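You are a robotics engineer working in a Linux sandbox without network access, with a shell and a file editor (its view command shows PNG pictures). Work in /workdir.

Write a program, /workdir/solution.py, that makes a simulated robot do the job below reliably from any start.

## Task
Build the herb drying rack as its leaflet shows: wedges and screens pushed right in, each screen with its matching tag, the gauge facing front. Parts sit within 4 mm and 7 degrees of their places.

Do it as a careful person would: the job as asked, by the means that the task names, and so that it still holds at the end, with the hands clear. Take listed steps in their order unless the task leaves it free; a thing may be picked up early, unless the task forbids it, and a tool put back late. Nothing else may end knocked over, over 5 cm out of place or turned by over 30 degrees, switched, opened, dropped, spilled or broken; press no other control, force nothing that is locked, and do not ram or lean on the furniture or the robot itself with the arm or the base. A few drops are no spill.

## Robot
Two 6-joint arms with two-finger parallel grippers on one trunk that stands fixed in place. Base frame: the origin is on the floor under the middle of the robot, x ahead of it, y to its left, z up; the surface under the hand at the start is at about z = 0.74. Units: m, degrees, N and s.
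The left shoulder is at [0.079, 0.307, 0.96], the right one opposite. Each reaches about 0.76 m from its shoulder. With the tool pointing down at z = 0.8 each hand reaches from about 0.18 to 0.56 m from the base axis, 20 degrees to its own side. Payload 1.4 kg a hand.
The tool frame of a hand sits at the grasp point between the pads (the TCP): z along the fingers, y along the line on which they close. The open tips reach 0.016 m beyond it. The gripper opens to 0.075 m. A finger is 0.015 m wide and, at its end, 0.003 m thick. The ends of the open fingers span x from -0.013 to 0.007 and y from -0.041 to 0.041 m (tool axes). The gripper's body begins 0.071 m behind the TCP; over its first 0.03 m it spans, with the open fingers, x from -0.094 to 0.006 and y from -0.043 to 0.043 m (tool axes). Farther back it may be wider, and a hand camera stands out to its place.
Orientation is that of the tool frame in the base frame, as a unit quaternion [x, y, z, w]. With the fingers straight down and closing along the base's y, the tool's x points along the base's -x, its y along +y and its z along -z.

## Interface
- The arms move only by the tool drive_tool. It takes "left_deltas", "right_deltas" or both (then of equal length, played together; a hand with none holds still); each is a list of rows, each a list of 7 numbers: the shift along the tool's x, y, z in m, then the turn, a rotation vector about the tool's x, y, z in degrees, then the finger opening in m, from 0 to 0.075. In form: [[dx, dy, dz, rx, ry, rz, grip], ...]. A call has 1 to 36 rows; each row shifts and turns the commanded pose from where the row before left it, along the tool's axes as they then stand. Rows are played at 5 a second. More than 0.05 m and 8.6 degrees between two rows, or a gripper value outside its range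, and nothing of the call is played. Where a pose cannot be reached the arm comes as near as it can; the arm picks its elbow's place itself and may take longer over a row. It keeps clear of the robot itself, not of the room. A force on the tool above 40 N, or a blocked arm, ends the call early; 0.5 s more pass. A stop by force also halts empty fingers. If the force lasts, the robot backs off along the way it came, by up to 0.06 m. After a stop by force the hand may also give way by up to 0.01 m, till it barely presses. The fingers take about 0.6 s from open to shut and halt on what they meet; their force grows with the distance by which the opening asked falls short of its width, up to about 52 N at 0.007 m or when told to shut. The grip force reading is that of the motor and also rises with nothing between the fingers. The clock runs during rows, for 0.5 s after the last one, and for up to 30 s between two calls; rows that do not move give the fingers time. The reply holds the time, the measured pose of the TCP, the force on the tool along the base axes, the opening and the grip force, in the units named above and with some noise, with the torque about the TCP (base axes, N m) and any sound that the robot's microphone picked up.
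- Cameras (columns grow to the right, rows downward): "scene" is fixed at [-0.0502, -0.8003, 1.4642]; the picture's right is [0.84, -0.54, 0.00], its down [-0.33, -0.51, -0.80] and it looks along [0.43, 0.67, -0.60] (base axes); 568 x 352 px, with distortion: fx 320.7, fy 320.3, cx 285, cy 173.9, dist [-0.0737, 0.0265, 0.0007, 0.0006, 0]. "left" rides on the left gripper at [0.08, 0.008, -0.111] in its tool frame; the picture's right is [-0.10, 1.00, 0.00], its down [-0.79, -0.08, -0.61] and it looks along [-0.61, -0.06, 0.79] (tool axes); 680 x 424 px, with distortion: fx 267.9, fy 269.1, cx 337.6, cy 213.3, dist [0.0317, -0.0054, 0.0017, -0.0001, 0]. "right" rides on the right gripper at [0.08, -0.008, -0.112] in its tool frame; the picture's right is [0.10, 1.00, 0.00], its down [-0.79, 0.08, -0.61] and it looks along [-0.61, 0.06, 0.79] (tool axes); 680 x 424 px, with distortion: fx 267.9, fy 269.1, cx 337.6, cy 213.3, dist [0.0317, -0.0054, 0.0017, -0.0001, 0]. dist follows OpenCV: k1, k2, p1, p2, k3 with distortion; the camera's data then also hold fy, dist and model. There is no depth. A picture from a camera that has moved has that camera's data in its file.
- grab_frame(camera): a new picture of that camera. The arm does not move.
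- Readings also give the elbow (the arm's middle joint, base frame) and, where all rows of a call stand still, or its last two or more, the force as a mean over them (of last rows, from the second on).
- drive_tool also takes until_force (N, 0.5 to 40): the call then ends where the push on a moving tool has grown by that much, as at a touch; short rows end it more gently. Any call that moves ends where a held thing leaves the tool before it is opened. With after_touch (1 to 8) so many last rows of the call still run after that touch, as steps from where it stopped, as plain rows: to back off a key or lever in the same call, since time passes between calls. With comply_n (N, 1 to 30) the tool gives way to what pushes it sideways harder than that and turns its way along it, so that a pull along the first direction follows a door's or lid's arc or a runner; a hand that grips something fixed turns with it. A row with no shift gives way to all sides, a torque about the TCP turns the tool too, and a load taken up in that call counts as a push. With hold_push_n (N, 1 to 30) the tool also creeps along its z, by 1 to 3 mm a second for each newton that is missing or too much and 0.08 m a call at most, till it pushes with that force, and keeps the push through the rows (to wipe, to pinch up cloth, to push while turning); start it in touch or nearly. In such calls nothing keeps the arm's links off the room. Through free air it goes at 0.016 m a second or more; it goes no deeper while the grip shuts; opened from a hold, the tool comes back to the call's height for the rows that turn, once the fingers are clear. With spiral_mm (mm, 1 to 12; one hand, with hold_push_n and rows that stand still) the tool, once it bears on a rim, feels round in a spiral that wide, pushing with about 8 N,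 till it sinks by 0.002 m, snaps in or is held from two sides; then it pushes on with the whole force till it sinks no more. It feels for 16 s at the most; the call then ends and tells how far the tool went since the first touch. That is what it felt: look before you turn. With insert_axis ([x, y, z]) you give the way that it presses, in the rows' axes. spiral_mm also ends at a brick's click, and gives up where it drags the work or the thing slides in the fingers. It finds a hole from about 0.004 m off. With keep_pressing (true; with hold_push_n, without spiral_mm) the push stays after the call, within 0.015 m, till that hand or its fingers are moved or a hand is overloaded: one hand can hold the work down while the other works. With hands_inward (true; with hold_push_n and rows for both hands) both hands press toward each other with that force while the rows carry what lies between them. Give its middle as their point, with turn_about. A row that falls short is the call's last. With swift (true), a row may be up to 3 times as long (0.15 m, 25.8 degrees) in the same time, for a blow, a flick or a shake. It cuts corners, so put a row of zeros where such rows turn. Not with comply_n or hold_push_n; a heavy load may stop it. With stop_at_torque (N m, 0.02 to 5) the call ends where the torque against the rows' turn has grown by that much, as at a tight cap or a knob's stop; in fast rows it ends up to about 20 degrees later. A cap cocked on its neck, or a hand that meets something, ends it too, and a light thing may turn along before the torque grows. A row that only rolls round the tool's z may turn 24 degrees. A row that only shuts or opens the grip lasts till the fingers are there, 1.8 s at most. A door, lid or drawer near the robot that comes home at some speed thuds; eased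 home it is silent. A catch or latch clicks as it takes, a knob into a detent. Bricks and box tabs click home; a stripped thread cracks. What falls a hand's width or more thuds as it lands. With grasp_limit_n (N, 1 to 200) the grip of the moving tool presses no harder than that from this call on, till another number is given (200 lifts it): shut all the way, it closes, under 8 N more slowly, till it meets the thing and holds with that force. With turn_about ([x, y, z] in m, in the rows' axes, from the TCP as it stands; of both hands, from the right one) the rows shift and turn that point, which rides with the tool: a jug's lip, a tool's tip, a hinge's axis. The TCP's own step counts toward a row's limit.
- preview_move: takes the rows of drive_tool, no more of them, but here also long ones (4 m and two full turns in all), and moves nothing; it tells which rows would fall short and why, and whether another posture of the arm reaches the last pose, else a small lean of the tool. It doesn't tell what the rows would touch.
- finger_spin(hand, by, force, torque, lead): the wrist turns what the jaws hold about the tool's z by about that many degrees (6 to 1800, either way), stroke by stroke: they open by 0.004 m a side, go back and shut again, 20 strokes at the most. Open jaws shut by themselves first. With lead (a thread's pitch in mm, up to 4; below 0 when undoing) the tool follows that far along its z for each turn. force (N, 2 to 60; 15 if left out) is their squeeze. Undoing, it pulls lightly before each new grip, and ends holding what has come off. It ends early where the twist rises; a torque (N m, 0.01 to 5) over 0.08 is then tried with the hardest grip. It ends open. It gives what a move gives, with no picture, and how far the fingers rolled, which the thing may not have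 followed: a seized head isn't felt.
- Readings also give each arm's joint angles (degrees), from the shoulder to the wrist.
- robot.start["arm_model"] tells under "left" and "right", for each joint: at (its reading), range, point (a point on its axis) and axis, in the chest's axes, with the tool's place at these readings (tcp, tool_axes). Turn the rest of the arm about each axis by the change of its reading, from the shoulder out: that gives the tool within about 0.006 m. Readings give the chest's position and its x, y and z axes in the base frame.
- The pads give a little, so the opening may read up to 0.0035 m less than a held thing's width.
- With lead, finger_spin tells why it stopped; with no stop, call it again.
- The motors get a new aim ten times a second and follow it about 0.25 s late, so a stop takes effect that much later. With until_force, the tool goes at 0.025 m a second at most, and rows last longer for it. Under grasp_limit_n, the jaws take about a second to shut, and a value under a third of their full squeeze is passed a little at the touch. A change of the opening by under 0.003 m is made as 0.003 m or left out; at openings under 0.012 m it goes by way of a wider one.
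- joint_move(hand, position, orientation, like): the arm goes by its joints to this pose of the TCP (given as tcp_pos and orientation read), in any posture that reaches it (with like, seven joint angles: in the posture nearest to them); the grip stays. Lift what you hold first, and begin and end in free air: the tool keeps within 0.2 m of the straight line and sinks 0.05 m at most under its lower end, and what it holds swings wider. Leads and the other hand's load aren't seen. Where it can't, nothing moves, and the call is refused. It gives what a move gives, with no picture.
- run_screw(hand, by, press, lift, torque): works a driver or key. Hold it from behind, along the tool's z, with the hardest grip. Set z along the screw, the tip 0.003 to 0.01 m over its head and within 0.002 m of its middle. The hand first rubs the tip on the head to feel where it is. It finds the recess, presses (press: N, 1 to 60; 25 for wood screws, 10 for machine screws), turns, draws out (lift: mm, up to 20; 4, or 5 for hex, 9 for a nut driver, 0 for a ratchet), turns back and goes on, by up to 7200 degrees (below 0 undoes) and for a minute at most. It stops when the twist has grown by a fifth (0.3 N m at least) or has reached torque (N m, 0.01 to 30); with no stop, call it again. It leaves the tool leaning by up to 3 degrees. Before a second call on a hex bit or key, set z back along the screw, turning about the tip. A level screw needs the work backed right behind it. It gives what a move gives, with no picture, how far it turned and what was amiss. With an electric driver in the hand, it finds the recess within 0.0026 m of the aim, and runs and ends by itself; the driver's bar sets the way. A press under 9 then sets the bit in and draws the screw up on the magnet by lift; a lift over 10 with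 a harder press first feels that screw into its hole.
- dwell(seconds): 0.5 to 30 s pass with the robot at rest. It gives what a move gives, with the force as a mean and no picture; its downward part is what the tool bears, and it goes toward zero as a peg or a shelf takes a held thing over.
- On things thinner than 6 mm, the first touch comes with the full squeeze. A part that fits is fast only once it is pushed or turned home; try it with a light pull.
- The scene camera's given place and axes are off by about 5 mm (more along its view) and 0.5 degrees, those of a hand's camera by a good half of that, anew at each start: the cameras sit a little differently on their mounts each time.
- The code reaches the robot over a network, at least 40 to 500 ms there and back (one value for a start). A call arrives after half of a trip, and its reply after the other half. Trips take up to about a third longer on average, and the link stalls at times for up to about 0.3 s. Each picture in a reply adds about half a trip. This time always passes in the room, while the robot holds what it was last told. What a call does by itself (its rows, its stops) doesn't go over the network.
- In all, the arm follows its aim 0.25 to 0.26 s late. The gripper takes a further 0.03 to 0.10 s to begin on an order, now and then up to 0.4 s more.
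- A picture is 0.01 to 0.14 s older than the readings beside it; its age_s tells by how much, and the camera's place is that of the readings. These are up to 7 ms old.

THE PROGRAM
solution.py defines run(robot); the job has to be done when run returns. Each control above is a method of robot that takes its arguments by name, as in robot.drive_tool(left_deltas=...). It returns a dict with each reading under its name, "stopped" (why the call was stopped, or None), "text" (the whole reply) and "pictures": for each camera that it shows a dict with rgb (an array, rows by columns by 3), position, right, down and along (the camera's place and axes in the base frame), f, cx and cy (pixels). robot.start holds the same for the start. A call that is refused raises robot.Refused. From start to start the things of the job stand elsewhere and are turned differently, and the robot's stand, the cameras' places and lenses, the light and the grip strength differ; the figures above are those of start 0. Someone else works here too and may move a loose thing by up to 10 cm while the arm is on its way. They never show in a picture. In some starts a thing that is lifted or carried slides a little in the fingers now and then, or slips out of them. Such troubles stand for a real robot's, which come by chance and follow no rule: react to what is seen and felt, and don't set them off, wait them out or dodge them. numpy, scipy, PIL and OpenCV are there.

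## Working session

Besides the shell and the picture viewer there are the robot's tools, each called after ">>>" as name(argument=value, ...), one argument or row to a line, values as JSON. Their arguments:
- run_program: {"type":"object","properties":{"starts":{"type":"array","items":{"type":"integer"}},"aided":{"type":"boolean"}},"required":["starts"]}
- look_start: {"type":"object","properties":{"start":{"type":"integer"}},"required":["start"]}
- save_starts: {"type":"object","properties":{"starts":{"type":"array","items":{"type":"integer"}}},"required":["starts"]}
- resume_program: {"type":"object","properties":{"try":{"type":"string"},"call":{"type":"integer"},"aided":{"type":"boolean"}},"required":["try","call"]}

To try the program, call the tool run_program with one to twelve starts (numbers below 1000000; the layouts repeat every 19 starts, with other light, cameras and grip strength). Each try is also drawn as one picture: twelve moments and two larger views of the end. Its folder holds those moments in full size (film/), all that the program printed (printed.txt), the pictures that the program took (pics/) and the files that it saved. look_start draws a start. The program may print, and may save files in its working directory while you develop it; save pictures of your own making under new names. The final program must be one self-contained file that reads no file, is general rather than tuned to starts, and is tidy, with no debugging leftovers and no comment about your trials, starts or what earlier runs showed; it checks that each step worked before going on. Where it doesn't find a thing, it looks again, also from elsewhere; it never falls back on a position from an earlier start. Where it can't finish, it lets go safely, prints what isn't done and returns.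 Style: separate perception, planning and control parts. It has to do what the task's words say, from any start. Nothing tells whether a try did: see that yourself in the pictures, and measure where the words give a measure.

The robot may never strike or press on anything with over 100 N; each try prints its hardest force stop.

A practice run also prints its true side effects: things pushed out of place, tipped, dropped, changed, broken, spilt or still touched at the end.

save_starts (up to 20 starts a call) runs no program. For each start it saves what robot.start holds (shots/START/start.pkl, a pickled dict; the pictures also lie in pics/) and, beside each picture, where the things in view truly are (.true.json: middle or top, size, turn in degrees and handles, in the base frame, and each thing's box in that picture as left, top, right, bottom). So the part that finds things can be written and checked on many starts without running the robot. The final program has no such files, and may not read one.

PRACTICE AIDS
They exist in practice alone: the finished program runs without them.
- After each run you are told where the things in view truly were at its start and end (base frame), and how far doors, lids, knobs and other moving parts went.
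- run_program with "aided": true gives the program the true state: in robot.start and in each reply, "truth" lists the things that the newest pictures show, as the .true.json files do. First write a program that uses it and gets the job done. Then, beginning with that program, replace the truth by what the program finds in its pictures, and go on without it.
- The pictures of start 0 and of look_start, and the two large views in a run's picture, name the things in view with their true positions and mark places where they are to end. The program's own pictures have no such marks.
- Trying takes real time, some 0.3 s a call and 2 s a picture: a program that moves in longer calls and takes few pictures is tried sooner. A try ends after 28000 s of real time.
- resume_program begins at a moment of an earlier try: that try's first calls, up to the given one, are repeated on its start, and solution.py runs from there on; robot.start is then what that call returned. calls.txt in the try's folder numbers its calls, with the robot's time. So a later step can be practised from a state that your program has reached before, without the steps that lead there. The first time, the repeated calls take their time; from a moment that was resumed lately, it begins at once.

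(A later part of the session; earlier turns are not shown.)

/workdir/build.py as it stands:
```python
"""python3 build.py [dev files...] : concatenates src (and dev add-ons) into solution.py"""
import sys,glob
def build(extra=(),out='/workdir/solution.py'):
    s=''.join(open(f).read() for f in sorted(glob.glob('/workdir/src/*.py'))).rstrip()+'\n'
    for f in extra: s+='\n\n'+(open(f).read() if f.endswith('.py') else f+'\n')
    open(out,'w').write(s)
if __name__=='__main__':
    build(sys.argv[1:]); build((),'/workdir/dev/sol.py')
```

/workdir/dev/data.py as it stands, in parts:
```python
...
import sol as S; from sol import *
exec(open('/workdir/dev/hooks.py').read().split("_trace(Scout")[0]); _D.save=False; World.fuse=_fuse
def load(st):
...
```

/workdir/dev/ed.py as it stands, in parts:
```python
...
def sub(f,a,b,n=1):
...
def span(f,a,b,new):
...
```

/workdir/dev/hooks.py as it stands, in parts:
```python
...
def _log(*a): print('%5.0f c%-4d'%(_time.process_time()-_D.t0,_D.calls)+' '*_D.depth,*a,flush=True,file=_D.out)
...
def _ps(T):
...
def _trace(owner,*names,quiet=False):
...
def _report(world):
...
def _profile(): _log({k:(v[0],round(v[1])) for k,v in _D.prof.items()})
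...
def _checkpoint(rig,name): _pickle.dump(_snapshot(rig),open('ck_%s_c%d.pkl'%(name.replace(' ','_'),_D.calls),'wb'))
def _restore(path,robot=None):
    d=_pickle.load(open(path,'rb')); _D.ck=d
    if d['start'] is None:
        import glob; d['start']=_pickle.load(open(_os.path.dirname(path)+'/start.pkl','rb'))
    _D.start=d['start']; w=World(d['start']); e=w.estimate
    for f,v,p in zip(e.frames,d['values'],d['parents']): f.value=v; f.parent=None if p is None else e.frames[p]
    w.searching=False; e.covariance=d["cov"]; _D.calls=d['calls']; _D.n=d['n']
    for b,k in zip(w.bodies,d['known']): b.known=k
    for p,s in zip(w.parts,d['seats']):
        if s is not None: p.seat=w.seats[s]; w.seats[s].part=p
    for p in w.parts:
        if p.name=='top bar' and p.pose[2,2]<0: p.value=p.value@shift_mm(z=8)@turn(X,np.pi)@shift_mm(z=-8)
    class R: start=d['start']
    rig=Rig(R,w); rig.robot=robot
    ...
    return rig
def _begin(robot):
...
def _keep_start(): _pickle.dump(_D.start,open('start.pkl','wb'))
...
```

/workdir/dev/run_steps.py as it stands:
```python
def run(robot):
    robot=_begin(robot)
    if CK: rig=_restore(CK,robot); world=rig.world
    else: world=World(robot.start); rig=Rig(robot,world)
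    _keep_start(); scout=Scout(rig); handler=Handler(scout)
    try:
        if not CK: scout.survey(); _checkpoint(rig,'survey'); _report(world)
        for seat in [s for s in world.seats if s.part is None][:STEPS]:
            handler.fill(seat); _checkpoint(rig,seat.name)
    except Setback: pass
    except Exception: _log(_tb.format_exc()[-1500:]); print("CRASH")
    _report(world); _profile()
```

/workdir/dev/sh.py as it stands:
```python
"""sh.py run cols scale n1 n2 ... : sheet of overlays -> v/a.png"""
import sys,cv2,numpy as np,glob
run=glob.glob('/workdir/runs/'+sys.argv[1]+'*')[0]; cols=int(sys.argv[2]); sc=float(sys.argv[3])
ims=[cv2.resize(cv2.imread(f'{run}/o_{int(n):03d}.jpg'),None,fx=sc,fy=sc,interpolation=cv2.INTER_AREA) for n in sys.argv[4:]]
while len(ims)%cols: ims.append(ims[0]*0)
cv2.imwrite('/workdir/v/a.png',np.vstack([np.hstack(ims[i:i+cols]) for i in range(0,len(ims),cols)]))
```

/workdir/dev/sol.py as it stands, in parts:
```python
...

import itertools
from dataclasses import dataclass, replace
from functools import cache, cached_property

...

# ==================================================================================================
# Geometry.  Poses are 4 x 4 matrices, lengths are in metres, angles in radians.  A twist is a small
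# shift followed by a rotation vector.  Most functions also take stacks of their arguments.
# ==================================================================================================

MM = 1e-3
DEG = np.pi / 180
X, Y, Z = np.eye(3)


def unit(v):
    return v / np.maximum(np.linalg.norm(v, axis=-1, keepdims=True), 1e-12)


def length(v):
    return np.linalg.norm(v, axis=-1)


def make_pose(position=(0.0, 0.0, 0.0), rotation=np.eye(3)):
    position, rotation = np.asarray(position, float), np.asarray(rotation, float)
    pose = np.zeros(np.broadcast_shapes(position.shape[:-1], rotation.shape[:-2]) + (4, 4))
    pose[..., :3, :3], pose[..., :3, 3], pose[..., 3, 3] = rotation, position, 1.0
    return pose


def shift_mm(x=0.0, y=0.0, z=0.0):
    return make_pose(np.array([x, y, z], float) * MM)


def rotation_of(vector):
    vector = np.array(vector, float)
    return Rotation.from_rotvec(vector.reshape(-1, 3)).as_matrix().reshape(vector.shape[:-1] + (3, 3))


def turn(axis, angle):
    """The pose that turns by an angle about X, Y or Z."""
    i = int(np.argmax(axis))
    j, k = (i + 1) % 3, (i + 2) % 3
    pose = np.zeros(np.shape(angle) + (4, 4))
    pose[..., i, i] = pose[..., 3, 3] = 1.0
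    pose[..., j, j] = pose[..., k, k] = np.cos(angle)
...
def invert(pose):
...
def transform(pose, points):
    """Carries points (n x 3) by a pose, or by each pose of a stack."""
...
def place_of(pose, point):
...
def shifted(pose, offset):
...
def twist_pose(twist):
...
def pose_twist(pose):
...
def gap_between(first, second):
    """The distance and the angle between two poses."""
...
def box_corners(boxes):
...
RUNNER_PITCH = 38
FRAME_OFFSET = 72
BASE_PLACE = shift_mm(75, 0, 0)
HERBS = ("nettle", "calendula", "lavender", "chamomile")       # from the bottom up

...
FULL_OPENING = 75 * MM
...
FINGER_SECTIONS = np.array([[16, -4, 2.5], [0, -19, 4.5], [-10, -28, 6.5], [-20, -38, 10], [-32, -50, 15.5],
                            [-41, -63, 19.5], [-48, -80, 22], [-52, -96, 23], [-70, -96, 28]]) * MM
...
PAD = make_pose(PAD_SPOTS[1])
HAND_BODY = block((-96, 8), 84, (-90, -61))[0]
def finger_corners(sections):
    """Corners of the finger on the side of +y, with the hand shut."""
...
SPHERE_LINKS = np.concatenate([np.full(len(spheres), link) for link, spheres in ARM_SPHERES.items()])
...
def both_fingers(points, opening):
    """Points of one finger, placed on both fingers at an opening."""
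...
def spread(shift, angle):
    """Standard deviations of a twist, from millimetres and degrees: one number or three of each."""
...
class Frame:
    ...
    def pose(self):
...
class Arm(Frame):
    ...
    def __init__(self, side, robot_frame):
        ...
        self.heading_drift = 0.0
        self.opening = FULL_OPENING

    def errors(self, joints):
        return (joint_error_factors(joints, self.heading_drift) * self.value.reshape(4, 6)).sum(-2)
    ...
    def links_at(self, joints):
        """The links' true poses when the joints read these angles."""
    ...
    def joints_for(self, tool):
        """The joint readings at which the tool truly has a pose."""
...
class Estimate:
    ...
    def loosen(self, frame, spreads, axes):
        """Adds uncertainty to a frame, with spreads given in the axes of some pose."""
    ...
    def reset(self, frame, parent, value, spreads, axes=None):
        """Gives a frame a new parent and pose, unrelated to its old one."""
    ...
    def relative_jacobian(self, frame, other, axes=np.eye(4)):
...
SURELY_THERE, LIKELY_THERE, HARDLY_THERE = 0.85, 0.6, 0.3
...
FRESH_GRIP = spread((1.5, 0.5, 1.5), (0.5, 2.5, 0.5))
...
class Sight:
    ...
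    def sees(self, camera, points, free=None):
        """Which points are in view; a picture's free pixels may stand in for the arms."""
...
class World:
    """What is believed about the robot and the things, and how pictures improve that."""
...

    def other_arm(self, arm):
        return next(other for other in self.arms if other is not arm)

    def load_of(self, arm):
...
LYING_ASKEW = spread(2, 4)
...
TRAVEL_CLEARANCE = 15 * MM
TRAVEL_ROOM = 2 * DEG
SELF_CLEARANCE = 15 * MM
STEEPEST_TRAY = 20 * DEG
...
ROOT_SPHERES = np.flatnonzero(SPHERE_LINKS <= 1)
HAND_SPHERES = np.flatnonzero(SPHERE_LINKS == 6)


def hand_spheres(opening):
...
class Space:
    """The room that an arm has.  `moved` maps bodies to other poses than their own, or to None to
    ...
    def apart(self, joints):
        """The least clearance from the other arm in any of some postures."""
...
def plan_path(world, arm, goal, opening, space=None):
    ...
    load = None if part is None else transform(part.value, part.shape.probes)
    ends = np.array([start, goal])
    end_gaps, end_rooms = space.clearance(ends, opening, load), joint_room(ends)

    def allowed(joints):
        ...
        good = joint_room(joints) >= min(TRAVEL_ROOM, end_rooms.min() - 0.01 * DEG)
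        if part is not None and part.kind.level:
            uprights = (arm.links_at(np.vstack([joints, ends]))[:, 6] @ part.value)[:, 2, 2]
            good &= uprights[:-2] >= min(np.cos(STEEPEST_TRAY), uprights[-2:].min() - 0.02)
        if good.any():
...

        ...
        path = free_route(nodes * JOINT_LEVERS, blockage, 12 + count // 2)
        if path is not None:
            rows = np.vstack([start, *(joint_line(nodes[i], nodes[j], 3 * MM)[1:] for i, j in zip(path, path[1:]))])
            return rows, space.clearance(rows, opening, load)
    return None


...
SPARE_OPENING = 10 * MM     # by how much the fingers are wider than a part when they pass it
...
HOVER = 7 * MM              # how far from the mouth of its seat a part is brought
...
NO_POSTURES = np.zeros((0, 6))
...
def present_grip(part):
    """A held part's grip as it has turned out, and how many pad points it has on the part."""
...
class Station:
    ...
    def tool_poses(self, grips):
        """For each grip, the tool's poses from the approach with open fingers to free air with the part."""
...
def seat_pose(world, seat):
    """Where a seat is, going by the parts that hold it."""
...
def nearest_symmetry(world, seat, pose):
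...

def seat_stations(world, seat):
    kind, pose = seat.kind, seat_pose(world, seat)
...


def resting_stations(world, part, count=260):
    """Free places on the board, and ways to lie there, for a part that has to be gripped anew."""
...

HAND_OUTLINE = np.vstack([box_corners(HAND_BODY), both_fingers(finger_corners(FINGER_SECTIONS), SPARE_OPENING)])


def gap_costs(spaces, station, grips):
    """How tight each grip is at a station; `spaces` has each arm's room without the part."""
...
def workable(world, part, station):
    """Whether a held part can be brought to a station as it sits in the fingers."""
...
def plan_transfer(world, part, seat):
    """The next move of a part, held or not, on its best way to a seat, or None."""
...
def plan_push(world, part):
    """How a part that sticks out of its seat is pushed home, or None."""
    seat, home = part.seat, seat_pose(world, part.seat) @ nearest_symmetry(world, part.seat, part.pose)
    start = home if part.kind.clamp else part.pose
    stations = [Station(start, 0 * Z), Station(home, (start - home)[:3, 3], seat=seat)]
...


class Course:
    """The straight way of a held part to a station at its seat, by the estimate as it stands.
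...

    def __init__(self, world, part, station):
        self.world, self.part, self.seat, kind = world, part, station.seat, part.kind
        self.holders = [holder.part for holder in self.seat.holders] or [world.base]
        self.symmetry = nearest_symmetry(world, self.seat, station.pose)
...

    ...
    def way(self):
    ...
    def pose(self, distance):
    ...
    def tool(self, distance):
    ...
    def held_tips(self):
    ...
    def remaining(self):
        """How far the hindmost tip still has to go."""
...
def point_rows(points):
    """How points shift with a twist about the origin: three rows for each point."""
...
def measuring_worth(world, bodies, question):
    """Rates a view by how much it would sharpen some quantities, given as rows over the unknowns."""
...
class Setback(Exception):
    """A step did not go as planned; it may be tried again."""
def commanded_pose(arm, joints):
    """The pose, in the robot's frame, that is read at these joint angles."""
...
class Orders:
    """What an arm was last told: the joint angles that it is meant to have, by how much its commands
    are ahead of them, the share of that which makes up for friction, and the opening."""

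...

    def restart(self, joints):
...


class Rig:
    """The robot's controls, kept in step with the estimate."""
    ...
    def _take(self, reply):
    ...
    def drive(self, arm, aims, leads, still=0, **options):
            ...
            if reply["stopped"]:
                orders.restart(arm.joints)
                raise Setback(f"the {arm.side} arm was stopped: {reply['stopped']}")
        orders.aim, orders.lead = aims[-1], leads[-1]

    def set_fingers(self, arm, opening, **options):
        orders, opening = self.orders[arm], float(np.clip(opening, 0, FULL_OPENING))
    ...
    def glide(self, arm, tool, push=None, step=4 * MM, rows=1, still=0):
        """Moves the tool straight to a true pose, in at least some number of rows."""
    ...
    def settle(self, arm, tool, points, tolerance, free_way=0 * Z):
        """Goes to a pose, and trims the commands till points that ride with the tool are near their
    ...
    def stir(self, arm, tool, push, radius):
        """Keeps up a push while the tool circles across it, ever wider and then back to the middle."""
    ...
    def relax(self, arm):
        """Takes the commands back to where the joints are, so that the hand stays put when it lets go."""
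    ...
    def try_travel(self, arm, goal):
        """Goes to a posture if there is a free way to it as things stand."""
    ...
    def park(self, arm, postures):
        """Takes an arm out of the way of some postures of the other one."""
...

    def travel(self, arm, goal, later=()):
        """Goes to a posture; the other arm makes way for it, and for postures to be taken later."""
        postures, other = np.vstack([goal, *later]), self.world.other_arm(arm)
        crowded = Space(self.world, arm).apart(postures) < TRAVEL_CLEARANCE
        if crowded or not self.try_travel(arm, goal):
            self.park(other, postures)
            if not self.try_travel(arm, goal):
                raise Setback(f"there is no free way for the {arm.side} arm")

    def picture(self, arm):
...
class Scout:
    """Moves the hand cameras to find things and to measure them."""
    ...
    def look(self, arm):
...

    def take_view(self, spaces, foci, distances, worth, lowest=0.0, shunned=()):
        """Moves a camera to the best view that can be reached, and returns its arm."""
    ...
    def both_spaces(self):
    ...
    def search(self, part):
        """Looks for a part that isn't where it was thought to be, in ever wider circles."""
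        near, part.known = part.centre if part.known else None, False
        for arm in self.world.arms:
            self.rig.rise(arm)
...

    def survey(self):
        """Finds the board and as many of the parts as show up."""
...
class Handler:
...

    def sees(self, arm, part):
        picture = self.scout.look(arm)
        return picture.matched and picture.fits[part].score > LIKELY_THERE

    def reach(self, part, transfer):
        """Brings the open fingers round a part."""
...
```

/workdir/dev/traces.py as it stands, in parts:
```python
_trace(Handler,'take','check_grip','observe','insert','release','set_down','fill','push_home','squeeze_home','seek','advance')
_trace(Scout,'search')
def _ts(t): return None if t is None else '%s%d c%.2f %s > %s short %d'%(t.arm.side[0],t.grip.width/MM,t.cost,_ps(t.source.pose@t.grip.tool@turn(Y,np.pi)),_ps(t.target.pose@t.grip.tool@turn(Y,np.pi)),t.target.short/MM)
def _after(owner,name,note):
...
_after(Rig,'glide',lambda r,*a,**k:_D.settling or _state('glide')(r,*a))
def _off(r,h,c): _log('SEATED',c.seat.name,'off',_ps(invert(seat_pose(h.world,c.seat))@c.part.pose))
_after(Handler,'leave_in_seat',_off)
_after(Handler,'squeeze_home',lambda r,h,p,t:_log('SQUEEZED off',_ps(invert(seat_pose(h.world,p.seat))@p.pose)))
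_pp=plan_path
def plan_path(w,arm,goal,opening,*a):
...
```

```bash
cd /workdir/dev; export OMP_NUM_THREADS=1 OPENBLAS_NUM_THREADS=1; python3 - <<'E'
from ed import *
sub('44',"    def other_arm(self, arm):",'''    def lose(self, part):
        """Takes a part to be no longer where it was."""
        if part.seat is not None:
            part.seat.part, part.seat.done = None, False
        part.value, part.lost_at = part.pose, part.centre
        part.parent, part.seat, part.known = None, None, False

    def holders_of(self, seat):
        return [holder.part for holder in seat.holders] or [self.base]

    def other_arm(self, arm):''')
sub('52',"[holder.part for holder in self.seat.holders] or [world.base]","world.holders_of(self.seat)")
sub('52',"        self.world, self.part, self.seat, kind = world, part, station.seat, part.kind","        self.world, self.part, self.station, self.seat, kind = world, part, station, station.seat, part.kind")
sub('52',"def seat_stations(",'''def home_pose(world, part):
    return seat_pose(world, part.seat) @ nearest_symmetry(world, part.seat, part.pose)


def misfit(world, part):
    """How far a part sticks out of its seat, and by what distance and angle it is off in all."""
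    home, centre = home_pose(world, part), make_pose(part.shape.centre)
    return (place_of(home, part.shape.centre) - part.centre) @ home[:3, :3] @ part.kind.way, *gap_between(home @ centre, part.pose @ centre)


def assume_seated(world, part, seat, short, doubt):
    """Takes a part to be in a seat, and to stick out of it by about some distance."""
    part.seat, seat.part, holder, way = seat, part, world.holders_of(seat)[0], part.kind.way
    play = spread(0.6, 2.0 if part.shape.small else 0.35) + np.pad(np.abs(way), (0, 3)) * doubt
    world.estimate.reset(part, holder, invert(holder.pose) @ home_pose(world, part) @ make_pose(-short * way), play)


def seat_stations(''')
sub('52',"part.seat, seat_pose(world, part.seat) @ nearest_symmetry(world, part.seat, part.pose)\n    start","part.seat, home_pose(world, part)\n    start")
sub('52',"class Course:",'''def plan_setting_aside(world, part):
    """A station at which a held part can be let go: a resting place, or else one as low as may be."""
    resting = sorted(resting_stations(world, part), key=lambda station: station.cost)
    raised = (replace(station, pose=shifted(station.pose, height * Z)) for height in np.arange(0, 60, 15) * MM for station in resting)
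    return next((station for station in raised if workable(world, part, station)), None)


class Course:''')
# paths keep above the loose parts
sub('50',"TRAVEL_ROOM = 2 * DEG\n","TRAVEL_HEIGHT = 45 * MM\nTRAVEL_ROOM = 2 * DEG\n")
sub('50',"""        if part is not None and part.kind.level:
            uprights = (arm.links_at(np.vstack([joints, ends]))[:, 6] @ part.value)[:, 2, 2]
""","""        poses = arm.links_at(np.vstack([joints, ends]))[:, 6]
        heights = transform(poses, outline)[..., 2].min(1)
        good &= heights[:-2] >= np.minimum((heights[-2:] - 4 * MM + 0.3 * np.maximum(away - 0.03, 0)).min(1), TRAVEL_HEIGHT)
        if part is not None and part.kind.level:
            uprights = (poses @ part.value)[:, 2, 2]
""")
sub('50',"    ends = np.array([start, goal])\n","    ends, outline = np.array([start, goal]), HAND_OUTLINE if part is None else np.vstack([HAND_OUTLINE, load])\n")
sub('52',"HAND_OUTLINE = np.vstack([box_corners(HAND_BODY), both_fingers(finger_corners(FINGER_SECTIONS), SPARE_OPENING)])\n\n\n","")
sub('50',"HAND_SPHERES = np.flatnonzero(SPHERE_LINKS == 6)\n","HAND_SPHERES = np.flatnonzero(SPHERE_LINKS == 6)\nHAND_OUTLINE = np.vstack([box_corners(HAND_BODY), both_fingers(finger_corners(FINGER_SECTIONS), 10 * MM)])\n")
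# control
sub('60',"""        self.opening = FULL_OPENING
        self.restart(joints)
""","""        self.opening, self.in_doubt = FULL_OPENING, False
        self.restart(joints)
""")
sub('60','''the share of that which makes up for friction, and the opening."""''','''the share of that which makes up for friction, and the opening.  After a stop
    the commanded pose is in doubt till it has been set anew."""''')
sub('60',"""                orders.restart(arm.joints)
""","""                for each in self.world.arms:
                    self.orders[each].restart(each.joints)
                    self.orders[each].in_doubt = True
""")
sub('60',"    def set_fingers(self",'''    def renew_command(self, arm):
        orders = self.orders[arm]
        pose, orders.in_doubt = commanded_pose(arm, orders.aim + orders.lead), False
        with suppress(self.robot.Refused):
            self._take(self.robot.joint_move(hand=arm.side, position=pose[:3, 3].tolist(),
                                             orientation=Rotation.from_matrix(pose[:3, :3]).as_quat().tolist()))

    def pause(self):
        self._take(self.robot.dwell(seconds=1.0))

    def set_fingers(self''')
sub('00',"import itertools\n","import itertools\nfrom contextlib import suppress\n")
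sub('60',"""        if path is not None:
            fastest""","""        if path is not None:
            if self.orders[arm].in_doubt:
                self.renew_command(arm)
            fastest""")
sub('60',"""    def travel(self, arm, goal, later=()):
        \"\"\"Goes to a posture; the other arm makes way for it, and for postures to be taken later.\"\"\"
        postures, other = np.vstack([goal, *later]), self.world.other_arm(arm)
        crowded = Space(self.world, arm).apart(postures) < TRAVEL_CLEARANCE
        if crowded or not self.try_travel(arm, goal):
            self.park(other, postures)
""","""    def travel(self, arm, goal, later=()):
        \"\"\"Goes to a posture.  The other arm, if it holds nothing, makes way for it and for postures to
        be taken later.\"\"\"
        postures, other = np.vstack([goal, *later]), self.world.other_arm(arm)
        idle = self.world.load_of(other) is None
        if (idle and Space(self.world, arm).apart(postures) < TRAVEL_CLEARANCE) or not self.try_travel(arm, goal):
            if idle:
                self.park(other, postures)
""")
# scout
sub('70',"    def take_view(",'''    def sees(self, arm, part):
        picture = self.look(arm)
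        return picture.matched and picture.fits[part].score > LIKELY_THERE

    def take_view(''')
sub('70',"        near, part.known = part.centre if part.known else None, False\n","        near = part.lost_at\n")
sub('70',"    def survey(self):",'''    def inspect(self, part, most_views=3):
        """Measures how a part lies in its seat; returns whether it was seen there."""
        world, eyes, holders = self.world, [], self.world.holders_of(part.seat)
        while len(eyes) < most_views:
            rows = point_rows(transform(part.pose, box_corners(part.shape.bounds)))
            worth = measuring_worth(world, {part, *holders, world.base}, rows @ world.estimate.relative_jacobian(part, holders[0]))
            arm = self.take_view(self.both_spaces(), part.centre, np.array([0.14, 0.2]) + part.shape.radius / 2, worth, shunned=eyes)
            if self.sees(arm, part):
                return True
            eyes.append(arm.camera.pose[:3, 3])
        return False

    def survey(self):''')
open('/workdir/src/74_handle.py','w').write('''# ==================================================================================================
# Task: taking, carrying and fitting parts
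# ==================================================================================================

FINGERTIPS = np.array([[0, 0, 10]]) * MM
CREEP = spread((0.7, 0.1, 0.7), (0.2, 1.5, 0.2))
NUDGED = spread((1.2, 1.2, 0.2), (0.2, 0.2, 1.5))
SHAKEN = spread(0.2, 0.15)
LET_GO = spread(1.2, 1.5)
SEEKING_FORCE, SEATING_FORCE = 0.8, 3.0     # newtons
ENTERED = 3 * MM                            # a part that is this far past the mouth has found its way in
AT_THE_END = 1.5 * MM


class Handler:
    """Moves single parts."""

    def __init__(self, scout):
        self.scout, self.rig, self.world = scout, scout.rig, scout.world

    def reach(self, part, transfer):
        """Brings the open fingers round a part."""
        arm, rig, opening = transfer.arm, self.rig, transfer.grip.width + SPARE_OPENING
        postures, in_part = arm.joints_for(transfer.source.tool_poses(transfer.grip)), invert(part.pose) @ transfer.source.pose
        rig.set_fingers(arm, min(rig.orders[arm].opening, opening))
        rig.travel(arm, postures[0], postures)
        rig.set_fingers(arm, opening)
        self.world.estimate.loosen(part, SHAKEN if part.parent else NUDGED, make_pose(part.centre))
        if not self.scout.sees(arm, part) and part.parent is None:
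            self.world.lose(part)
            raise Setback(f"the {part.name} isn't where it was")
        rig.settle(arm, part.pose @ in_part @ transfer.grip.tool, FINGERTIPS, 1 * MM)

    def grasp(self, part, transfer):
        arm, grip = transfer.arm, transfer.grip
        self.reach(part, transfer)
        self.rig.set_fingers(arm, 0.0)
        if not -4 * MM < arm.opening - grip.width < 2 * MM or arm.opening < grip.width / 3:
            raise Setback(f"the fingers did not close on the {part.name}")
        error = pose_twist(invert(arm.pose @ PAD) @ part.pose @ grip.tool @ PAD) * (1, 0, 1, 0, 1, 0)
        self.world.estimate.reset(part, arm, PAD @ twist_pose(error) @ invert(grip.tool @ PAD), FRESH_GRIP, arm.pose @ PAD)
        part.grip = grip

    def take(self, part, transfer):
        self.grasp(part, transfer)
        self.rig.settle(transfer.arm, shifted(transfer.arm.pose, transfer.source.out), FINGERTIPS, 4 * MM)
        self.check_grip(part)

    @staticmethod
    def holds(part):
        width = part.grip.width
        return part.held and part.parent.opening > max(width - 4 * MM, width / 3)

    def check_grip(self, part):
        """Measures how a part sits in the fingers, in which it may have slid."""
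        self.world.estimate.loosen(part, CREEP, part.parent.pose @ PAD)
        if not (self.holds(part) and any(self.scout.sees(part.parent, part) for _ in range(2))):
            raise Setback(f"the {part.name} isn't seen in the hand")

    def check_way(self, part, station):
        if not workable(self.world, part, station):
            raise Setback(f"the {part.name} has shifted in the fingers")

    def carry(self, part, station):
        """Brings a held part to the free end of a station; returns the postures to be taken there."""
        self.check_way(part, station)
        postures = part.parent.joints_for(station.tool_poses(present_grip(part)[0]))
        self.rig.travel(part.parent, postures[-1], postures)
        return postures

    def observe(self, course, postures):
        """Has the free hand's camera look at a part's tips and at what they go into."""
        world, part = self.world, course.part
        other, tips = world.other_arm(part.parent), transform(part.pose, course.tips)
        for holder in course.holders:
            world.estimate.loosen(holder, SHAKEN, holder.pose)
        question = np.vstack([point_rows(tips) @ world.estimate.relative_jacobian(part, holder) for holder in course.holders])
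        worth = measuring_worth(world, {part, *course.holders, world.base}, question)
        self.scout.take_view({other: Space(world, other, other_joints=postures)}, tips.mean(0), (0.13, 0.22), worth)
        self.scout.look(other)

    def seek(self, course, aside):
        """Tries to get a part's tips into the mouth of its seat, aiming a little aside."""
        arm, rig, push = course.part.parent, self.rig, course.push(SEEKING_FORCE)
        aside = aside - (aside @ course.way) * course.way
        rig.settle(arm, shifted(course.tool(course.mouth + 2 * MM), aside), course.held_tips(), 0.8 * MM, course.way)
        inside = shifted(course.tool(course.mouth - ENTERED), aside)
        rig.glide(arm, inside, push, rows=6)
        for radius in (2.5 * MM, 5 * MM):
            if course.remaining() > course.mouth - ENTERED:
                rig.stir(arm, inside, push, radius)
        return course.remaining() < course.mouth - ENTERED

    def back_out(self, course):
        self.rig.settle(course.part.parent, course.tool(course.mouth + HOVER), course.held_tips(), 3 * MM)

    def enter(self, course, postures):
        part = course.part
        for doubt in np.array([0, 0.5, 1]) * MM:
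            self.check_grip(part)
            self.check_way(part, course.station)
            self.observe(course, postures)
            if self.seek(course, self.world.rng.normal(0, doubt, 3)):
                return
            self.back_out(course)
        raise Setback(f"the {part.name} does not go in")

    def advance(self, course):
        """Takes a part that has entered as near to the end of its course as it will go."""
        arm, rig, force = course.part.parent, self.rig, SEEKING_FORCE
        while force < SEATING_FORCE + 3 and course.remaining() > AT_THE_END:
            before, push = course.remaining(), course.push(min(force, SEATING_FORCE))
            distance = max(before - 25 * MM, 0.0)
            rig.glide(arm, course.tool(distance), push, step=3 * MM, rows=3)
            if course.remaining() > distance + max(AT_THE_END, (before - distance) / 2):
                force += 1
                rig.stir(arm, course.tool(max(course.remaining() - 5 * MM, 0.0)), push, 3 * MM)
        if not course.short:
            rig.glide(arm, course.tool(0.0), course.push(SEATING_FORCE), rows=4)

    def withdraw(self, arm, opening, distance):
        self.rig.set_fingers(arm, opening)
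        self.rig.glide(arm, arm.pose @ make_pose(-distance * Z))

    def leave_in_seat(self, course):
        part, arm, short = course.part, course.part.parent, course.short + course.remaining()
        self.rig.relax(arm)
        assume_seated(self.world, part, course.seat, max(short, 0.0), 1 * MM)
        self.withdraw(arm, arm.opening + SPARE_OPENING, part.grip.approach)
        self.scout.look(arm)

    def insert(self, part, station):
        postures = self.carry(part, station)
        course = Course(self.world, part, station)
        self.enter(course, postures)
        self.advance(course)
        if course.remaining() > course.mouth / 3:
            self.back_out(course)
            raise Setback(f"the {part.name} is stuck on its way in")
        self.leave_in_seat(course)

    def set_down(self, part, station):
        arm, rig = part.parent, self.rig
        self.carry(part, station)
        self.check_grip(part)
        corners = transform(part.value, part.shape.corners)
        rig.settle(arm, shifted(station.pose, 3 * MM * Z) @ invert(part.value), corners, 1 * MM)
        rig.glide(arm, station.pose @ invert(part.value), (corners.mean(0), -SEEKING_FORCE * Z), rows=4)
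        rig.relax(arm)
        self.world.estimate.reset(part, None, shifted(station.pose, (part.pose - station.pose)[:3, 3] * (1, 1, 0)), LET_GO)
        self.withdraw(arm, arm.opening + SPARE_OPENING, part.grip.approach)
        if not self.scout.sees(arm, part):
            self.world.lose(part)

    def hand_over(self, part, onward):
        giver, approach = part.parent, part.grip.approach
        self.carry(part, onward.source)
        self.check_grip(part)
        self.grasp(part, replace(onward, source=replace(onward.source, pose=part.pose)))
        self.rig.relax(giver)
        self.withdraw(giver, giver.opening + SPARE_OPENING, approach)
        self.check_grip(part)

    def move(self, part, transfer):
        """Makes a transfer, and those after it, till the part is let go."""
        if not part.held:
            self.take(part, transfer)
        while transfer.target.in_air:
            transfer = transfer.onward
            self.hand_over(part, transfer)
        (self.insert if transfer.target.seat else self.set_down)(part, transfer.target)

    def push_home(self, part, transfer):
        self.grasp(part, transfer)
        self.check_grip(part)
        course = Course(self.world, part, transfer.target)
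        self.advance(course)
        self.leave_in_seat(course)

    def squeeze_home(self, part, transfer):
        """Closes the fingers on a wedge's head and the tenon that it goes through."""
        arm, rig = transfer.arm, self.rig
        self.reach(part, transfer)
        rig.set_fingers(arm, 0.0)
        rig.relax(arm)
        assume_seated(self.world, part, part.seat, max(arm.opening - WEDGED_WIDTH, 0.0), 1 * MM)
        self.withdraw(arm, transfer.grip.width, transfer.grip.approach)


''')
sub('20',"FRAME_OFFSET = 72\n","FRAME_OFFSET = 72\nWEDGED_WIDTH = 21 * MM          # over a tenon and the head of a wedge that is right in\n")
open('/workdir/src/78_build.py','w').write('''# ==================================================================================================
# Task: the steps of the leaflet
# ==================================================================================================

MOST_MOVES = 16             # for one step, counting those that fail
NEAR_ENOUGH, STRAIGHT_ENOUGH = 2.5 * MM, 6 * DEG


class Builder:
    """Goes through the steps, checks each, and deals with setbacks."""

    def __init__(self, rig):
        self.rig, self.world, self.scout = rig, rig.world, Scout(rig)
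        self.handler = Handler(self.scout)

    def locate(self, part, seat):
        """Finds a part that has gone missing; if that was at its seat, it may have fallen into it."""
        world, depth = self.world, part.kind.depth
        if part.lost_at is not None and gap_between(part.pose, seat_pose(world, seat))[0] < depth + 2 * HOVER:
            last_pose, part.seat = part.pose, seat
            short = np.clip(misfit(world, part)[0], 0, depth) * (part.kind.way[2] == 0)
            assume_seated(world, part, seat, short, 5 * MM)
            part.known = True
            if self.scout.inspect(part, 2):
                return
            world.estimate.reset(part, None, last_pose, LYING_ASKEW)
            world.lose(part)
        self.scout.search(part)

    def choose(self, seat):
        """The part to use for a seat and its next transfer, or None for the transfer."""
        loose = [part for part in self.world.parts if part.kind is seat.kind and part.seat is None]
        plans = [(part, plan_transfer(self.world, part, seat)) for part in [part for part in loose if part.held] or loose]
        return min(plans, key=lambda plan: plan[1].cost if plan[1] else np.inf)

    def attempt(self, seat, action, part, transfer):
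        if transfer is None:
            raise Setback(f"no way was found to handle the {part.name}")
        try:
            action(part, transfer)
        except Setback:
            seat.failed_grips += (transfer.grip,)
            raise

    def sits_right(self, part):
        """Looks at a part in its seat with an open mind about how far it is in."""
        self.world.estimate.loosen(part, np.pad(np.abs(part.kind.way), (0, 3)) * 2 * MM + SHAKEN, part.pose)
        if not self.scout.inspect(part):
            self.world.lose(part)
            raise Setback(f"the {part.name} isn't seen in its seat")
        _, distance, angle = misfit(self.world, part)
        return distance < NEAR_ENOUGH and angle < STRAIGHT_ENOUGH

    def next_move(self, seat):
        """Does whatever comes next for a seat as things stand."""
        world, handler, part = self.world, self.handler, seat.part
        missing = [part for part in world.parts if part.kind is seat.kind and not part.known]
        if part is None and missing:
            self.locate(missing[0], seat)
        elif part is None:
            self.attempt(seat, handler.move, *self.choose(seat))
        elif self.sits_right(part):
            seat.done = True
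        else:
            self.attempt(seat, handler.squeeze_home if part.kind.clamp else handler.push_home, part, plan_push(world, part))

    def recover(self):
        """After a setback, finds out what the hands still hold, and opens those that hold nothing to go on with."""
        world, rig = self.world, self.rig
        rig.pause()
        for arm in world.arms:
            part = world.load_of(arm)
            if part is not None and part.seat is not None:
                assume_seated(world, part, part.seat, max(misfit(world, part)[0], 0.0), 2 * MM)
            elif part is not None and not self.handler.holds(part):
                world.lose(part)
            if world.load_of(arm) is None and rig.orders[arm].opening == 0:
                rig.set_fingers(arm, arm.opening + SPARE_OPENING + 2 * MM)

    def persist(self, action, finished):
        """Repeats an action, whatever its setbacks, till something is finished; returns whether it is."""
        troubled = False
        for _ in range(MOST_MOVES):
            if finished():
                break
            try:
                if troubled:
                    self.recover()
                action()
                troubled = False
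            except Setback as setback:
                print(f"Setback: {setback}")
                troubled = True
        return finished()

    def build(self):
        for seat in self.world.seats:
            if not self.persist(lambda: self.next_move(seat), lambda: seat.done):
                return

    def clear_hand(self, arm):
        part = self.world.load_of(arm)
        if part is not None:
            station = plan_setting_aside(self.world, part)
            if station is None:
                raise Setback(f"there is no place for the {part.name}")
            self.handler.set_down(part, station)
        self.rig.park(arm, NO_POSTURES)


def run(robot):
    builder = Builder(Rig(robot, World(robot.start)))
    builder.scout.survey()
    builder.build()
''')
open('/workdir/dev/run_steps.py','w').write('''def run(robot):
    robot=_begin(robot)
    if CK: rig=_restore(CK,robot); world=rig.world
    else: world=World(robot.start); rig=Rig(robot,world)
    _keep_start(); b=Builder(rig)
    try:
        if not CK: b.scout.survey(); _checkpoint(rig,'survey'); _report(world)
        for seat in [s for s in world.seats if not s.done][:STEPS]:
            _log('==== STEP',seat.name)
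            if not b.persist(lambda: b.next_move(seat), lambda: seat.done): print('GAVE UP',seat.name); break
            _checkpoint(rig,seat.name)
    except Exception: _log(_tb.format_exc()[-1500:]); print("CRASH")
    _report(world); _profile()
''')
sub('dev/hooks.py',"p.seat=w.seats[s]; w.seats[s].part=p","p.seat=w.seats[s]; w.seats[s].part=p; w.seats[s].done=True")
sub('dev/traces.py',"_trace(Handler,'take','check_grip','observe','insert','release','set_down','fill','push_home','squeeze_home','seek','advance')\n_trace(Scout,'search')","_trace(Handler,'take','observe','insert','hand_over','set_down','push_home','squeeze_home','seek','advance','back_out')\n_trace(Scout,'search'); _trace(Builder,'recover','locate','sits_right'); _trace(Builder,'next_move','choose',quiet=True)")
span('dev/traces.py',"def _off(","_pp=plan_path","_after(Builder,'sits_right',lambda r,b,p:_log('SEATED',p.seat.name,'off',_ps(invert(home_pose(b.world,p))@p.pose),'nominal',_ps(invert(b.world.base.pose@p.seat.nominal)@p.pose)))\n")
E
cd ..; python3 build.py dev/hooks.py dev/traces.py dev/run_steps.py "CK='/workdir/runs/017_start0/ck_left_frame_c88.pkl';STEPS=5;MOST_MOVES=6"; python3 -m pyflakes dev/sol.py 2>&1 | head
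```

```text
python3.13: No module named pyflakes
```

>>> resume_program(
  try="017_start0",
  call=88,
  aided=true,
)

```text
start 0: the program ran to its end; ended at 724 s after 165 calls; force stops 0; side effects: none; picture: runs/021_start0/film.png
truly, at the start (base frame, m): side frame middle [0.575, 0.26, 0.872], turned -95.0 degrees; side frame middle [0.57, 0.208, 0.872], turned 85.0 degrees; top bar middle [0.474, -0.455, 0.76], turned -5.0 degrees; wedge key middle [0.4, -0.573, 0.752], turned 117.0 degrees; wedge key middle [0.257, -0.479, 0.764], turned 27.0 degrees; humidity gauge middle [0.498, -0.523, 0.788], turned -95.0 degrees; nettle screen middle [0.357, -0.32, 0.76], turned -95.0 degrees; nettle tag middle [0.366, 0.22, 0.771], turned -95.0 degrees; calendula screen middle [0.551, 0.075, 0.76], turned -95.0 degrees; calendula tag middle [0.371, 0.282, 0.771], turned -95.0 degrees; lavender screen middle [0.392, 0.089, 0.76], turned -95.0 degrees; lavender tag middle [0.435, 0.214, 0.771], turned -95.0 degrees; chamomile screen middle [0.516, -0.334, 0.76], turned -95.0 degrees; chamomile tag middle [0.441, 0.276, 0.771], turned -95.0 degrees; teal work board middle [0.452, -0.122, 0.757], turned -95.0 degrees; rack base middle [0.527, -0.129, 0.765], turned -95.0 degrees
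truly, at the end (base frame, m): side frame middle [0.533, -0.059, 0.876], turned -95.0 degrees; side frame middle [0.521, -0.198, 0.876], turned 85.0 degrees; top bar middle [0.527, -0.128, 0.964], turned 86.0 degrees; wedge key middle [0.4, -0.573, 0.752], turned 117.0 degrees; wedge key middle [0.529, -0.183, 0.985], turned 54.0 degrees; humidity gauge middle [0.498, -0.523, 0.788], turned -95.0 degrees; nettle screen middle [0.357, -0.32, 0.76], turned -95.0 degrees; nettle tag middle [0.366, 0.22, 0.771], turned -95.0 degrees; calendula screen middle [0.551, 0.075, 0.76], turned -95.0 degrees; calendula tag middle [0.371, 0.282, 0.771], turned -95.0 degrees; lavender screen middle [0.392, 0.089, 0.76], turned -95.0 degrees; lavender tag middle [0.435, 0.214, 0.771], turned -95.0 degrees; chamomile screen middle [0.516, -0.334, 0.76], turned -95.0 degrees; wrapped soap middle [0.48, -0.788, 0.749], turned -11.0 degrees; teal work board middle [0.452, -0.122, 0.757], turned -95.0 degrees; rack base middle [0.527, -0.129, 0.765], turned -95.0 degrees
Setback: the wedge isn't seen in its seat
Setback: no way was found to handle the wedge
Setback: no way was found to handle the wedge
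GAVE UP right wedge
```

```bash
cd /workdir; ./lg 021 150 | head -120
```

```text
c88 ==== STEP top bar
c88 plan top bar r48 c0.81 (68.9 -329.8 18.3|0.1 -50.2 0.0) > (73.0 18.6 223.0|90.7 -50.1 -0.8) short 0
c88 take top bar
c91 pic 31 right OK worb 0.69/0.7/549 sidf 1.04/0.5/992 topb 1.10/0.9/1127 nets 0.98/0.9/640 chas 0.64/0.2/1813
c93 settle err [ 0.5 -0. 0. ] f [-0.1, -0.9, -0.1] 
c94 width 47.4 force 52
c96 settle err [ 0.1 -0.1 0.2] f [1.1, -1.1, -1.3] 
c97 pic 32 right OK topb 0.85/0.9/1039 chas 0.60/0.3/853 gaug 0.92/0.5/578
c97 insert top bar
c97 park left
c100 travel err [-1.8 -1. 0.8] f [-1.7, 0.9, -1.5] 
c101 pic 33 right OK topb 1.08/0.3/1050
c101 observe 
c103 pic 34 left OK worb 1.20/0.9/858 sidf 0.70/0.8/1211 sidf 0.88/0.7/1275 topb 1.35/0.7/1003 cals 0.93/0.6/1248
c103 seek 
c112 settle err [-0.2 1.4 -2.3] f [-5.6, -1.1, -3.8] rem 34.8/35 side [-0.2 1. 0. 0.2 1. -0.3]
c113 glide err [0.8 0.7 1.7] f [3.4, -0.4, 2.2] rem 34.2/35 side [ 0.5 1.4 0. 1.2 1.4 -1.2]
c114 stir err [ 0.7 -1.1 -4.1] f [-1.1, 0.3, -0.7] rem 28.6/35 side [ 0.9 -1. -1.1 0.6 -1. 0. ]
c114 -> True
c114 advance 
c115 glide err [ 0.5 -0.7 -4.2] f [2.6, 0.4, 0.3] rem -0.1/35 side [ 0.8 -0.7 -0.6 0.7 -0.7 0. ]
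c116 glide err [ 0.7 -0.1 -1.4] f [-6.3, -0.2, -0.3] rem -0.8/35 side [ 1.5 -0.9 -0.7 0.8 -0.9 0. ]
c117 relax err [-0.5 0.8 0.8] f [4.3, -0.9, 3.3] rem -0.2/35 side [ 1.1 -0.2 -0.3 0.3 -0.2 0. ]
c120 pic 35 right OK sidf 0.53/0.2/981 topb 1.11/0.7/848
c120 sits_right top bar
c122 pic 36 right OK sidf 0.85/0.6/1237 sidf 0.64/0.7/1555 topb 1.05/0.9/868 chat 0.29/0.0/46
c122 -> True
c122 SEATED top bar off (0.4 -0.1 0.0|-0.1 0.0 -0.2) nominal (-1.0 -0.4 0.3|180.0 -0.0 -0.3)
c122 ==== STEP right wedge
c122 plan wedge r13 c0.88 (-158.1 -361.3 24.7|-58.9 -26.1 0.7) > (68.3 -49.4 244.7|-0.3 -25.3 -0.0) short 12
c122 plan wedge r13 c1.19 (-24.5 -446.8 17.2|30.9 -25.2 -0.3) > (68.2 -49.4 249.7|-0.3 -25.3 -0.0) short 12
c122 take wedge
c125 pic 37 right OK worb 1.12/0.8/894 nets 1.10/0.8/843
c128 settle err [-0.7 0.4 -0.5] f [0.3, 0.1, -0.4] 
c129 width 13.0 force 53
c130 settle err [-0.5 -0.7 -1.1] f [0.7, 0.7, -2.2] 
c131 pic 38 right OK worb 1.08/0.9/888 wedw 0.86/0.2/230 nets 1.19/0.8/736
c131 in hand moved [-1.1 -0.4 1.6 -0. -0.2 0.4]
c131 insert wedge
c133 travel err [-2. 0.6 2.6] f [-0.8, -0.1, 0.0] 
c134 pic 39 right OK worb 1.15/0.7/604 sidf 0.54/0.5/1368 sidf 0.46/0.7/2379 topb 1.08/0.6/1277 wedw 0.89/0.4/233
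c134 in hand moved [-1.4 -0.4 1.6 -0. 0.4 0.3]
c134 observe 
c136 pic 40 left OK sidf 1.01/0.8/1161 sidf 0.97/0.9/1272 topb 1.14/0.3/1042 wedw 1.07/0.6/56
c136 in hand moved [ 1.1 0. -1.7 -0.4 -0.2 -0.3]
c136 seek 
c139 settle err [-0. -0.4 0.3] f [-2.1, -0.7, -0.7] rem 13.6/12 side [-0. -0. 0.3 0. -0. 0.3]
c140 glide err [ 0.4 -4.2 -0.5] f [2.6, 1.1, 1.2] rem 4.5/12 side [ 0.6 -0. 0.1 0.7 -0. -0.1]
c140 -> True
c140 advance 
c141 glide err [ 0.1 -1.6 0.8] f [2.1, 1.4, 2.2] rem -1.9/12 side [ 0.3 -0. 1.1 0.3 -0. 0.9]
c142 relax err [-0.4 0.9 0.1] f [0.7, 0.2, 1.6] rem -1.1/12 side [-0.1 -0. 1.1 -0.1 -0. 0.9]
c145 pic 41 right OK sidf -0.12/0.6/1236 sidf -0.17/0.2/295 topb 0.59/0.5/861 chas 0.39/0.6/414
c145 sits_right wedge
c147 pic 42 right OK worb 1.23/0.9/497 sidf 0.17/0.6/1243 sidf 0.37/0.8/481 topb 0.38/0.3/569 nets 0.88/0.4/610 cals 0.20/0.3/38 chas 1.01/0.4
c147 -> False
c147 SEATED right wedge off (-13.2 -0.2 0.6|0.5 -0.3 -0.7) nominal (-12.0 -0.6 0.5|0.6 -0.1 -0.7)
c147 plan push wedge r36 c1.35 (66.1 -60.3 237.9|-1.0 -85.2 1.0) > (66.1 -60.3 237.9|-1.0 -85.2 1.0) short 0
c147 squeeze_home wedge
c147 park left
c151 pic 43 right OK sidf -0.38/-0.0/689 sidf 0.32/0.8/1425 topb 0.82/0.1/1174
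c154 settle err [-0.1 1. 0. ] f [-1.8, 0.5, 0.3] 
c155 width 7.1 force 51
c158 sits_right wedge
c160 pic 44 right OK worb 0.87/0.6/421 sidf 0.88/0.7/1165 sidf 0.59/0.8/3162 topb 0.97/0.9/792 wedw 0.18/-0.0/229 cals 0.85/0.7/637
c162 pic 45 right OK worb 1.22/0.8/582 sidf 0.64/0.8/1405 topb 1.01/0.6/888 wedw -0.15/-0.3/361 chas 0.68/0.5/838
c164 pic 46 right OK worb 1.13/0.7/497 sidf 1.06/0.9/492 topb 0.56/0.4/478 wedw -0.09/-0.5/283 nets 0.98/0.7/702 chas 0.65/0.6/1204
c164 !! Setback the wedge isn't seen in its seat
c164 recover 
c165 locate wedge [right wedge]
c167 pic 47 right OK topb 0.94/0.5/942 wedw -0.05/-0.1/360
c169 pic 48 right OK worb 1.22/0.8/616 sidf 0.74/0.8/1605 topb 1.19/0.8/1026 wedw -0.21/0.1/328 chas 0.79/0.5/1448
c169 search wedge
c169 scan 0.1300
c171 pic 49 right OK worb 1.37/0.6/506 racb 0.93/0.3/652 sidf 0.78/0.8/2194 topb -0.03/0.0/157 nets 1.10/0.7/1342 chas 0.84/0.5/930
c173 pic 50 right OK worb 1.26/0.7/459 racb 0.53/0.1/793 sidf 0.93/0.6/2871 sidf 0.58/0.7/2565 topb 0.90/0.6/500 chas 0.81/0.6/1551
c175 pic 51 right OK worb 1.57/0.7/405 racb 0.84/0.5/713 sidf 0.69/0.8/1959 sidf 0.66/0.6/1215 nets 0.95/0.4/1242 chas 0.82/0.7/577
c175 find wedge 0.1300
c175 examine wedge (178.1 -6.6 16.0|-3.2 36.7 -179.6)
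c177 pic 52 right OK sidf 0.94/0.4/3646 sidf 0.58/0.6/2645 topb 0.26/-0.6/182 lavt 0.54/-0.8/46
c179 pic 53 left OK racb 0.86/0.1/620 sidf 0.66/0.5/1156 sidf 0.83/0.3/2472 nets 0.58/0.3/446
c179 -> False
c179 examine wedge (154.7 -206.1 12.5|-38.2 0.7 0.2)
c181 pic 54 right OK sidf 0.97/0.4/1270 sidf 0.67/0.7/722 chas 0.90/0.7/483
c183 pic 55 right OK worb 1.21/0.2/402 sidf 1.23/0.3/729 chas 0.94/0.7/576
c183 -> False
c183 -> False
c183 scan 0.2500
c186 pic 56 right OK worb 1.12/0.6/1402 racb 0.66/0.1/459 sidf 0.53/0.7/1641 nets 0.96/0.5/1642 cals 0.81/0.8/856 lavs 1.00/0.7/755 chas 0.9
c188 pic 57 right OK worb 1.26/0.9/473 sidf 0.78/0.4/750 nets 1.01/0.6/1826 chas 0.78/0.5/1537
c190 pic 58 left OK worb 1.32/1.0/490 racb 0.76/0.1/604 sidf 0.55/0.7/580 sidf 0.94/0.2/2876 cals 1.14/0.7/514 lavs 1.04/0.7/638 chas 0.09/-
c192 pic 59 right OK worb 0.99/0.9/541 sidf 0.91/0.5/3442 sidf 0.57/0.6/1397 chas 0.85/0.6/1137
c192 find wedge 0.2500
c192 examine wedge (-188.8 -150.9 7.2|-174.1 47.3 -177.3)
c194 pic 60 right OK worb 0.93/0.6/1022 sidf 0.70/0.9/577 nets 0.81/0.6/1229 chas 0.68/0.5/766
c196 pic 61 right OK worb 1.28/0.6/755 racb 0.82/0.4/521 sidf 0.87/0.6/1001 sidf 0.64/0.7/2593 cals 0.59/0.7/518
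c198 pic 62 right OK worb 1.08/0.7/964 racb 1.08/0.5/600 sidf 0.40/0.6/534 sidf 0.74/0.7/1498 topb 0.70/-0.1/509 nets 1.02/0.5/687
c200 pic 63 right OK worb 1.04/0.4/1894 nets 1.06/0.7/944 lavs 0.93/0.6/754
c200 -> False
c200 examine wedge (15.4 -73.4 7.0|85.7 0.0 -90.0)
c202 pic 64 right OK worb 1.27/0.8/423 racb 0.92/0.3/862 sidf 0.87/0.7/1666 sidf 0.75/0.6/1155 nets 0.83/0.4/842 chas 0.85/0.6/1311
c202 -> False
c202 -> False
c202 scan None None
c204 pic 65 right OK worb 1.40/0.8/634 racb 0.59/0.3/711 sidf 0.90/0.7/1814 sidf 0.57/0.4/832 nets 1.04/0.6/1334 chas 0.85/0.6/601
c206 pic 66 left OK worb 1.03/0.5/3003 nets 0.84/0.6/1162 lavs 0.91/0.6/1070 chas 0.68/0.3/475
c208 pic 67 left OK worb 1.07/0.8/1081 racb 0.55/0.2/528 sidf 0.57/0.6/1713 sidf 0.82/0.4/2157 cals 0.84/0.7/1114 lavs 0.92/0.6/647 chas 0.6
c210 pic 68 right OK worb 1.35/0.9/481 chas 0.79/0.7/1617
c212 pic 69 left OK worb 1.36/0.6/2752 sidf 0.62/0.7/2029 nets 0.93/0.5/568 lavs 1.05/0.6/1263 chas 0.62/0.3/741
c214 pic 70 right OK worb 0.98/0.3/1962 nett 0.44/-0.3/83 cals 0.61/0.8/439 lavs 0.88/0.5/765
c216 pic 71 left OK worb 1.25/0.8/705 racb 0.80/-0.0/567 sidf 0.54/0.3/991 sidf 0.84/0.4/2361 cals 0.83/0.6/1653
c218 pic 72 right OK worb 1.13/0.9/566 racb 0.37/-0.1/285 sidf 1.07/0.2/651 chas 0.75/0.6/765
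c218 find wedge None None
c218 examine wedge (-30.4 -449.9 -11.6|-151.4 -0.6 1.3)
c220 pic 73 right OK worb 1.27/0.9/482 sidf 0.92/0.4/496 chas 0.70/0.5/879
c222 pic 74 right OK worb 0.88/0.9/786 chas 0.74/0.7/914
c224 pic 75 right OK worb 1.10/0.4/714 gaug 1.02/0.5/518
c226 pic 76 right OK worb 0.83/0.8/1065 racb 0.33/-0.3/156 sidf 0.69/0.5/715 sidf 0.44/0.6/493 nets 0.92/0.4/796 nett 0.25/-0.8/32 cals 0.1
c226 -> False
c226 examine wedge (-229.0 341.3 -5.0|-92.0 0.0 -90.0)
```

```bash
cd /workdir; python3 dev/sh.py 021_start0 3 0.65 39 40 41 42 43 45
```

```text
(no output)
```

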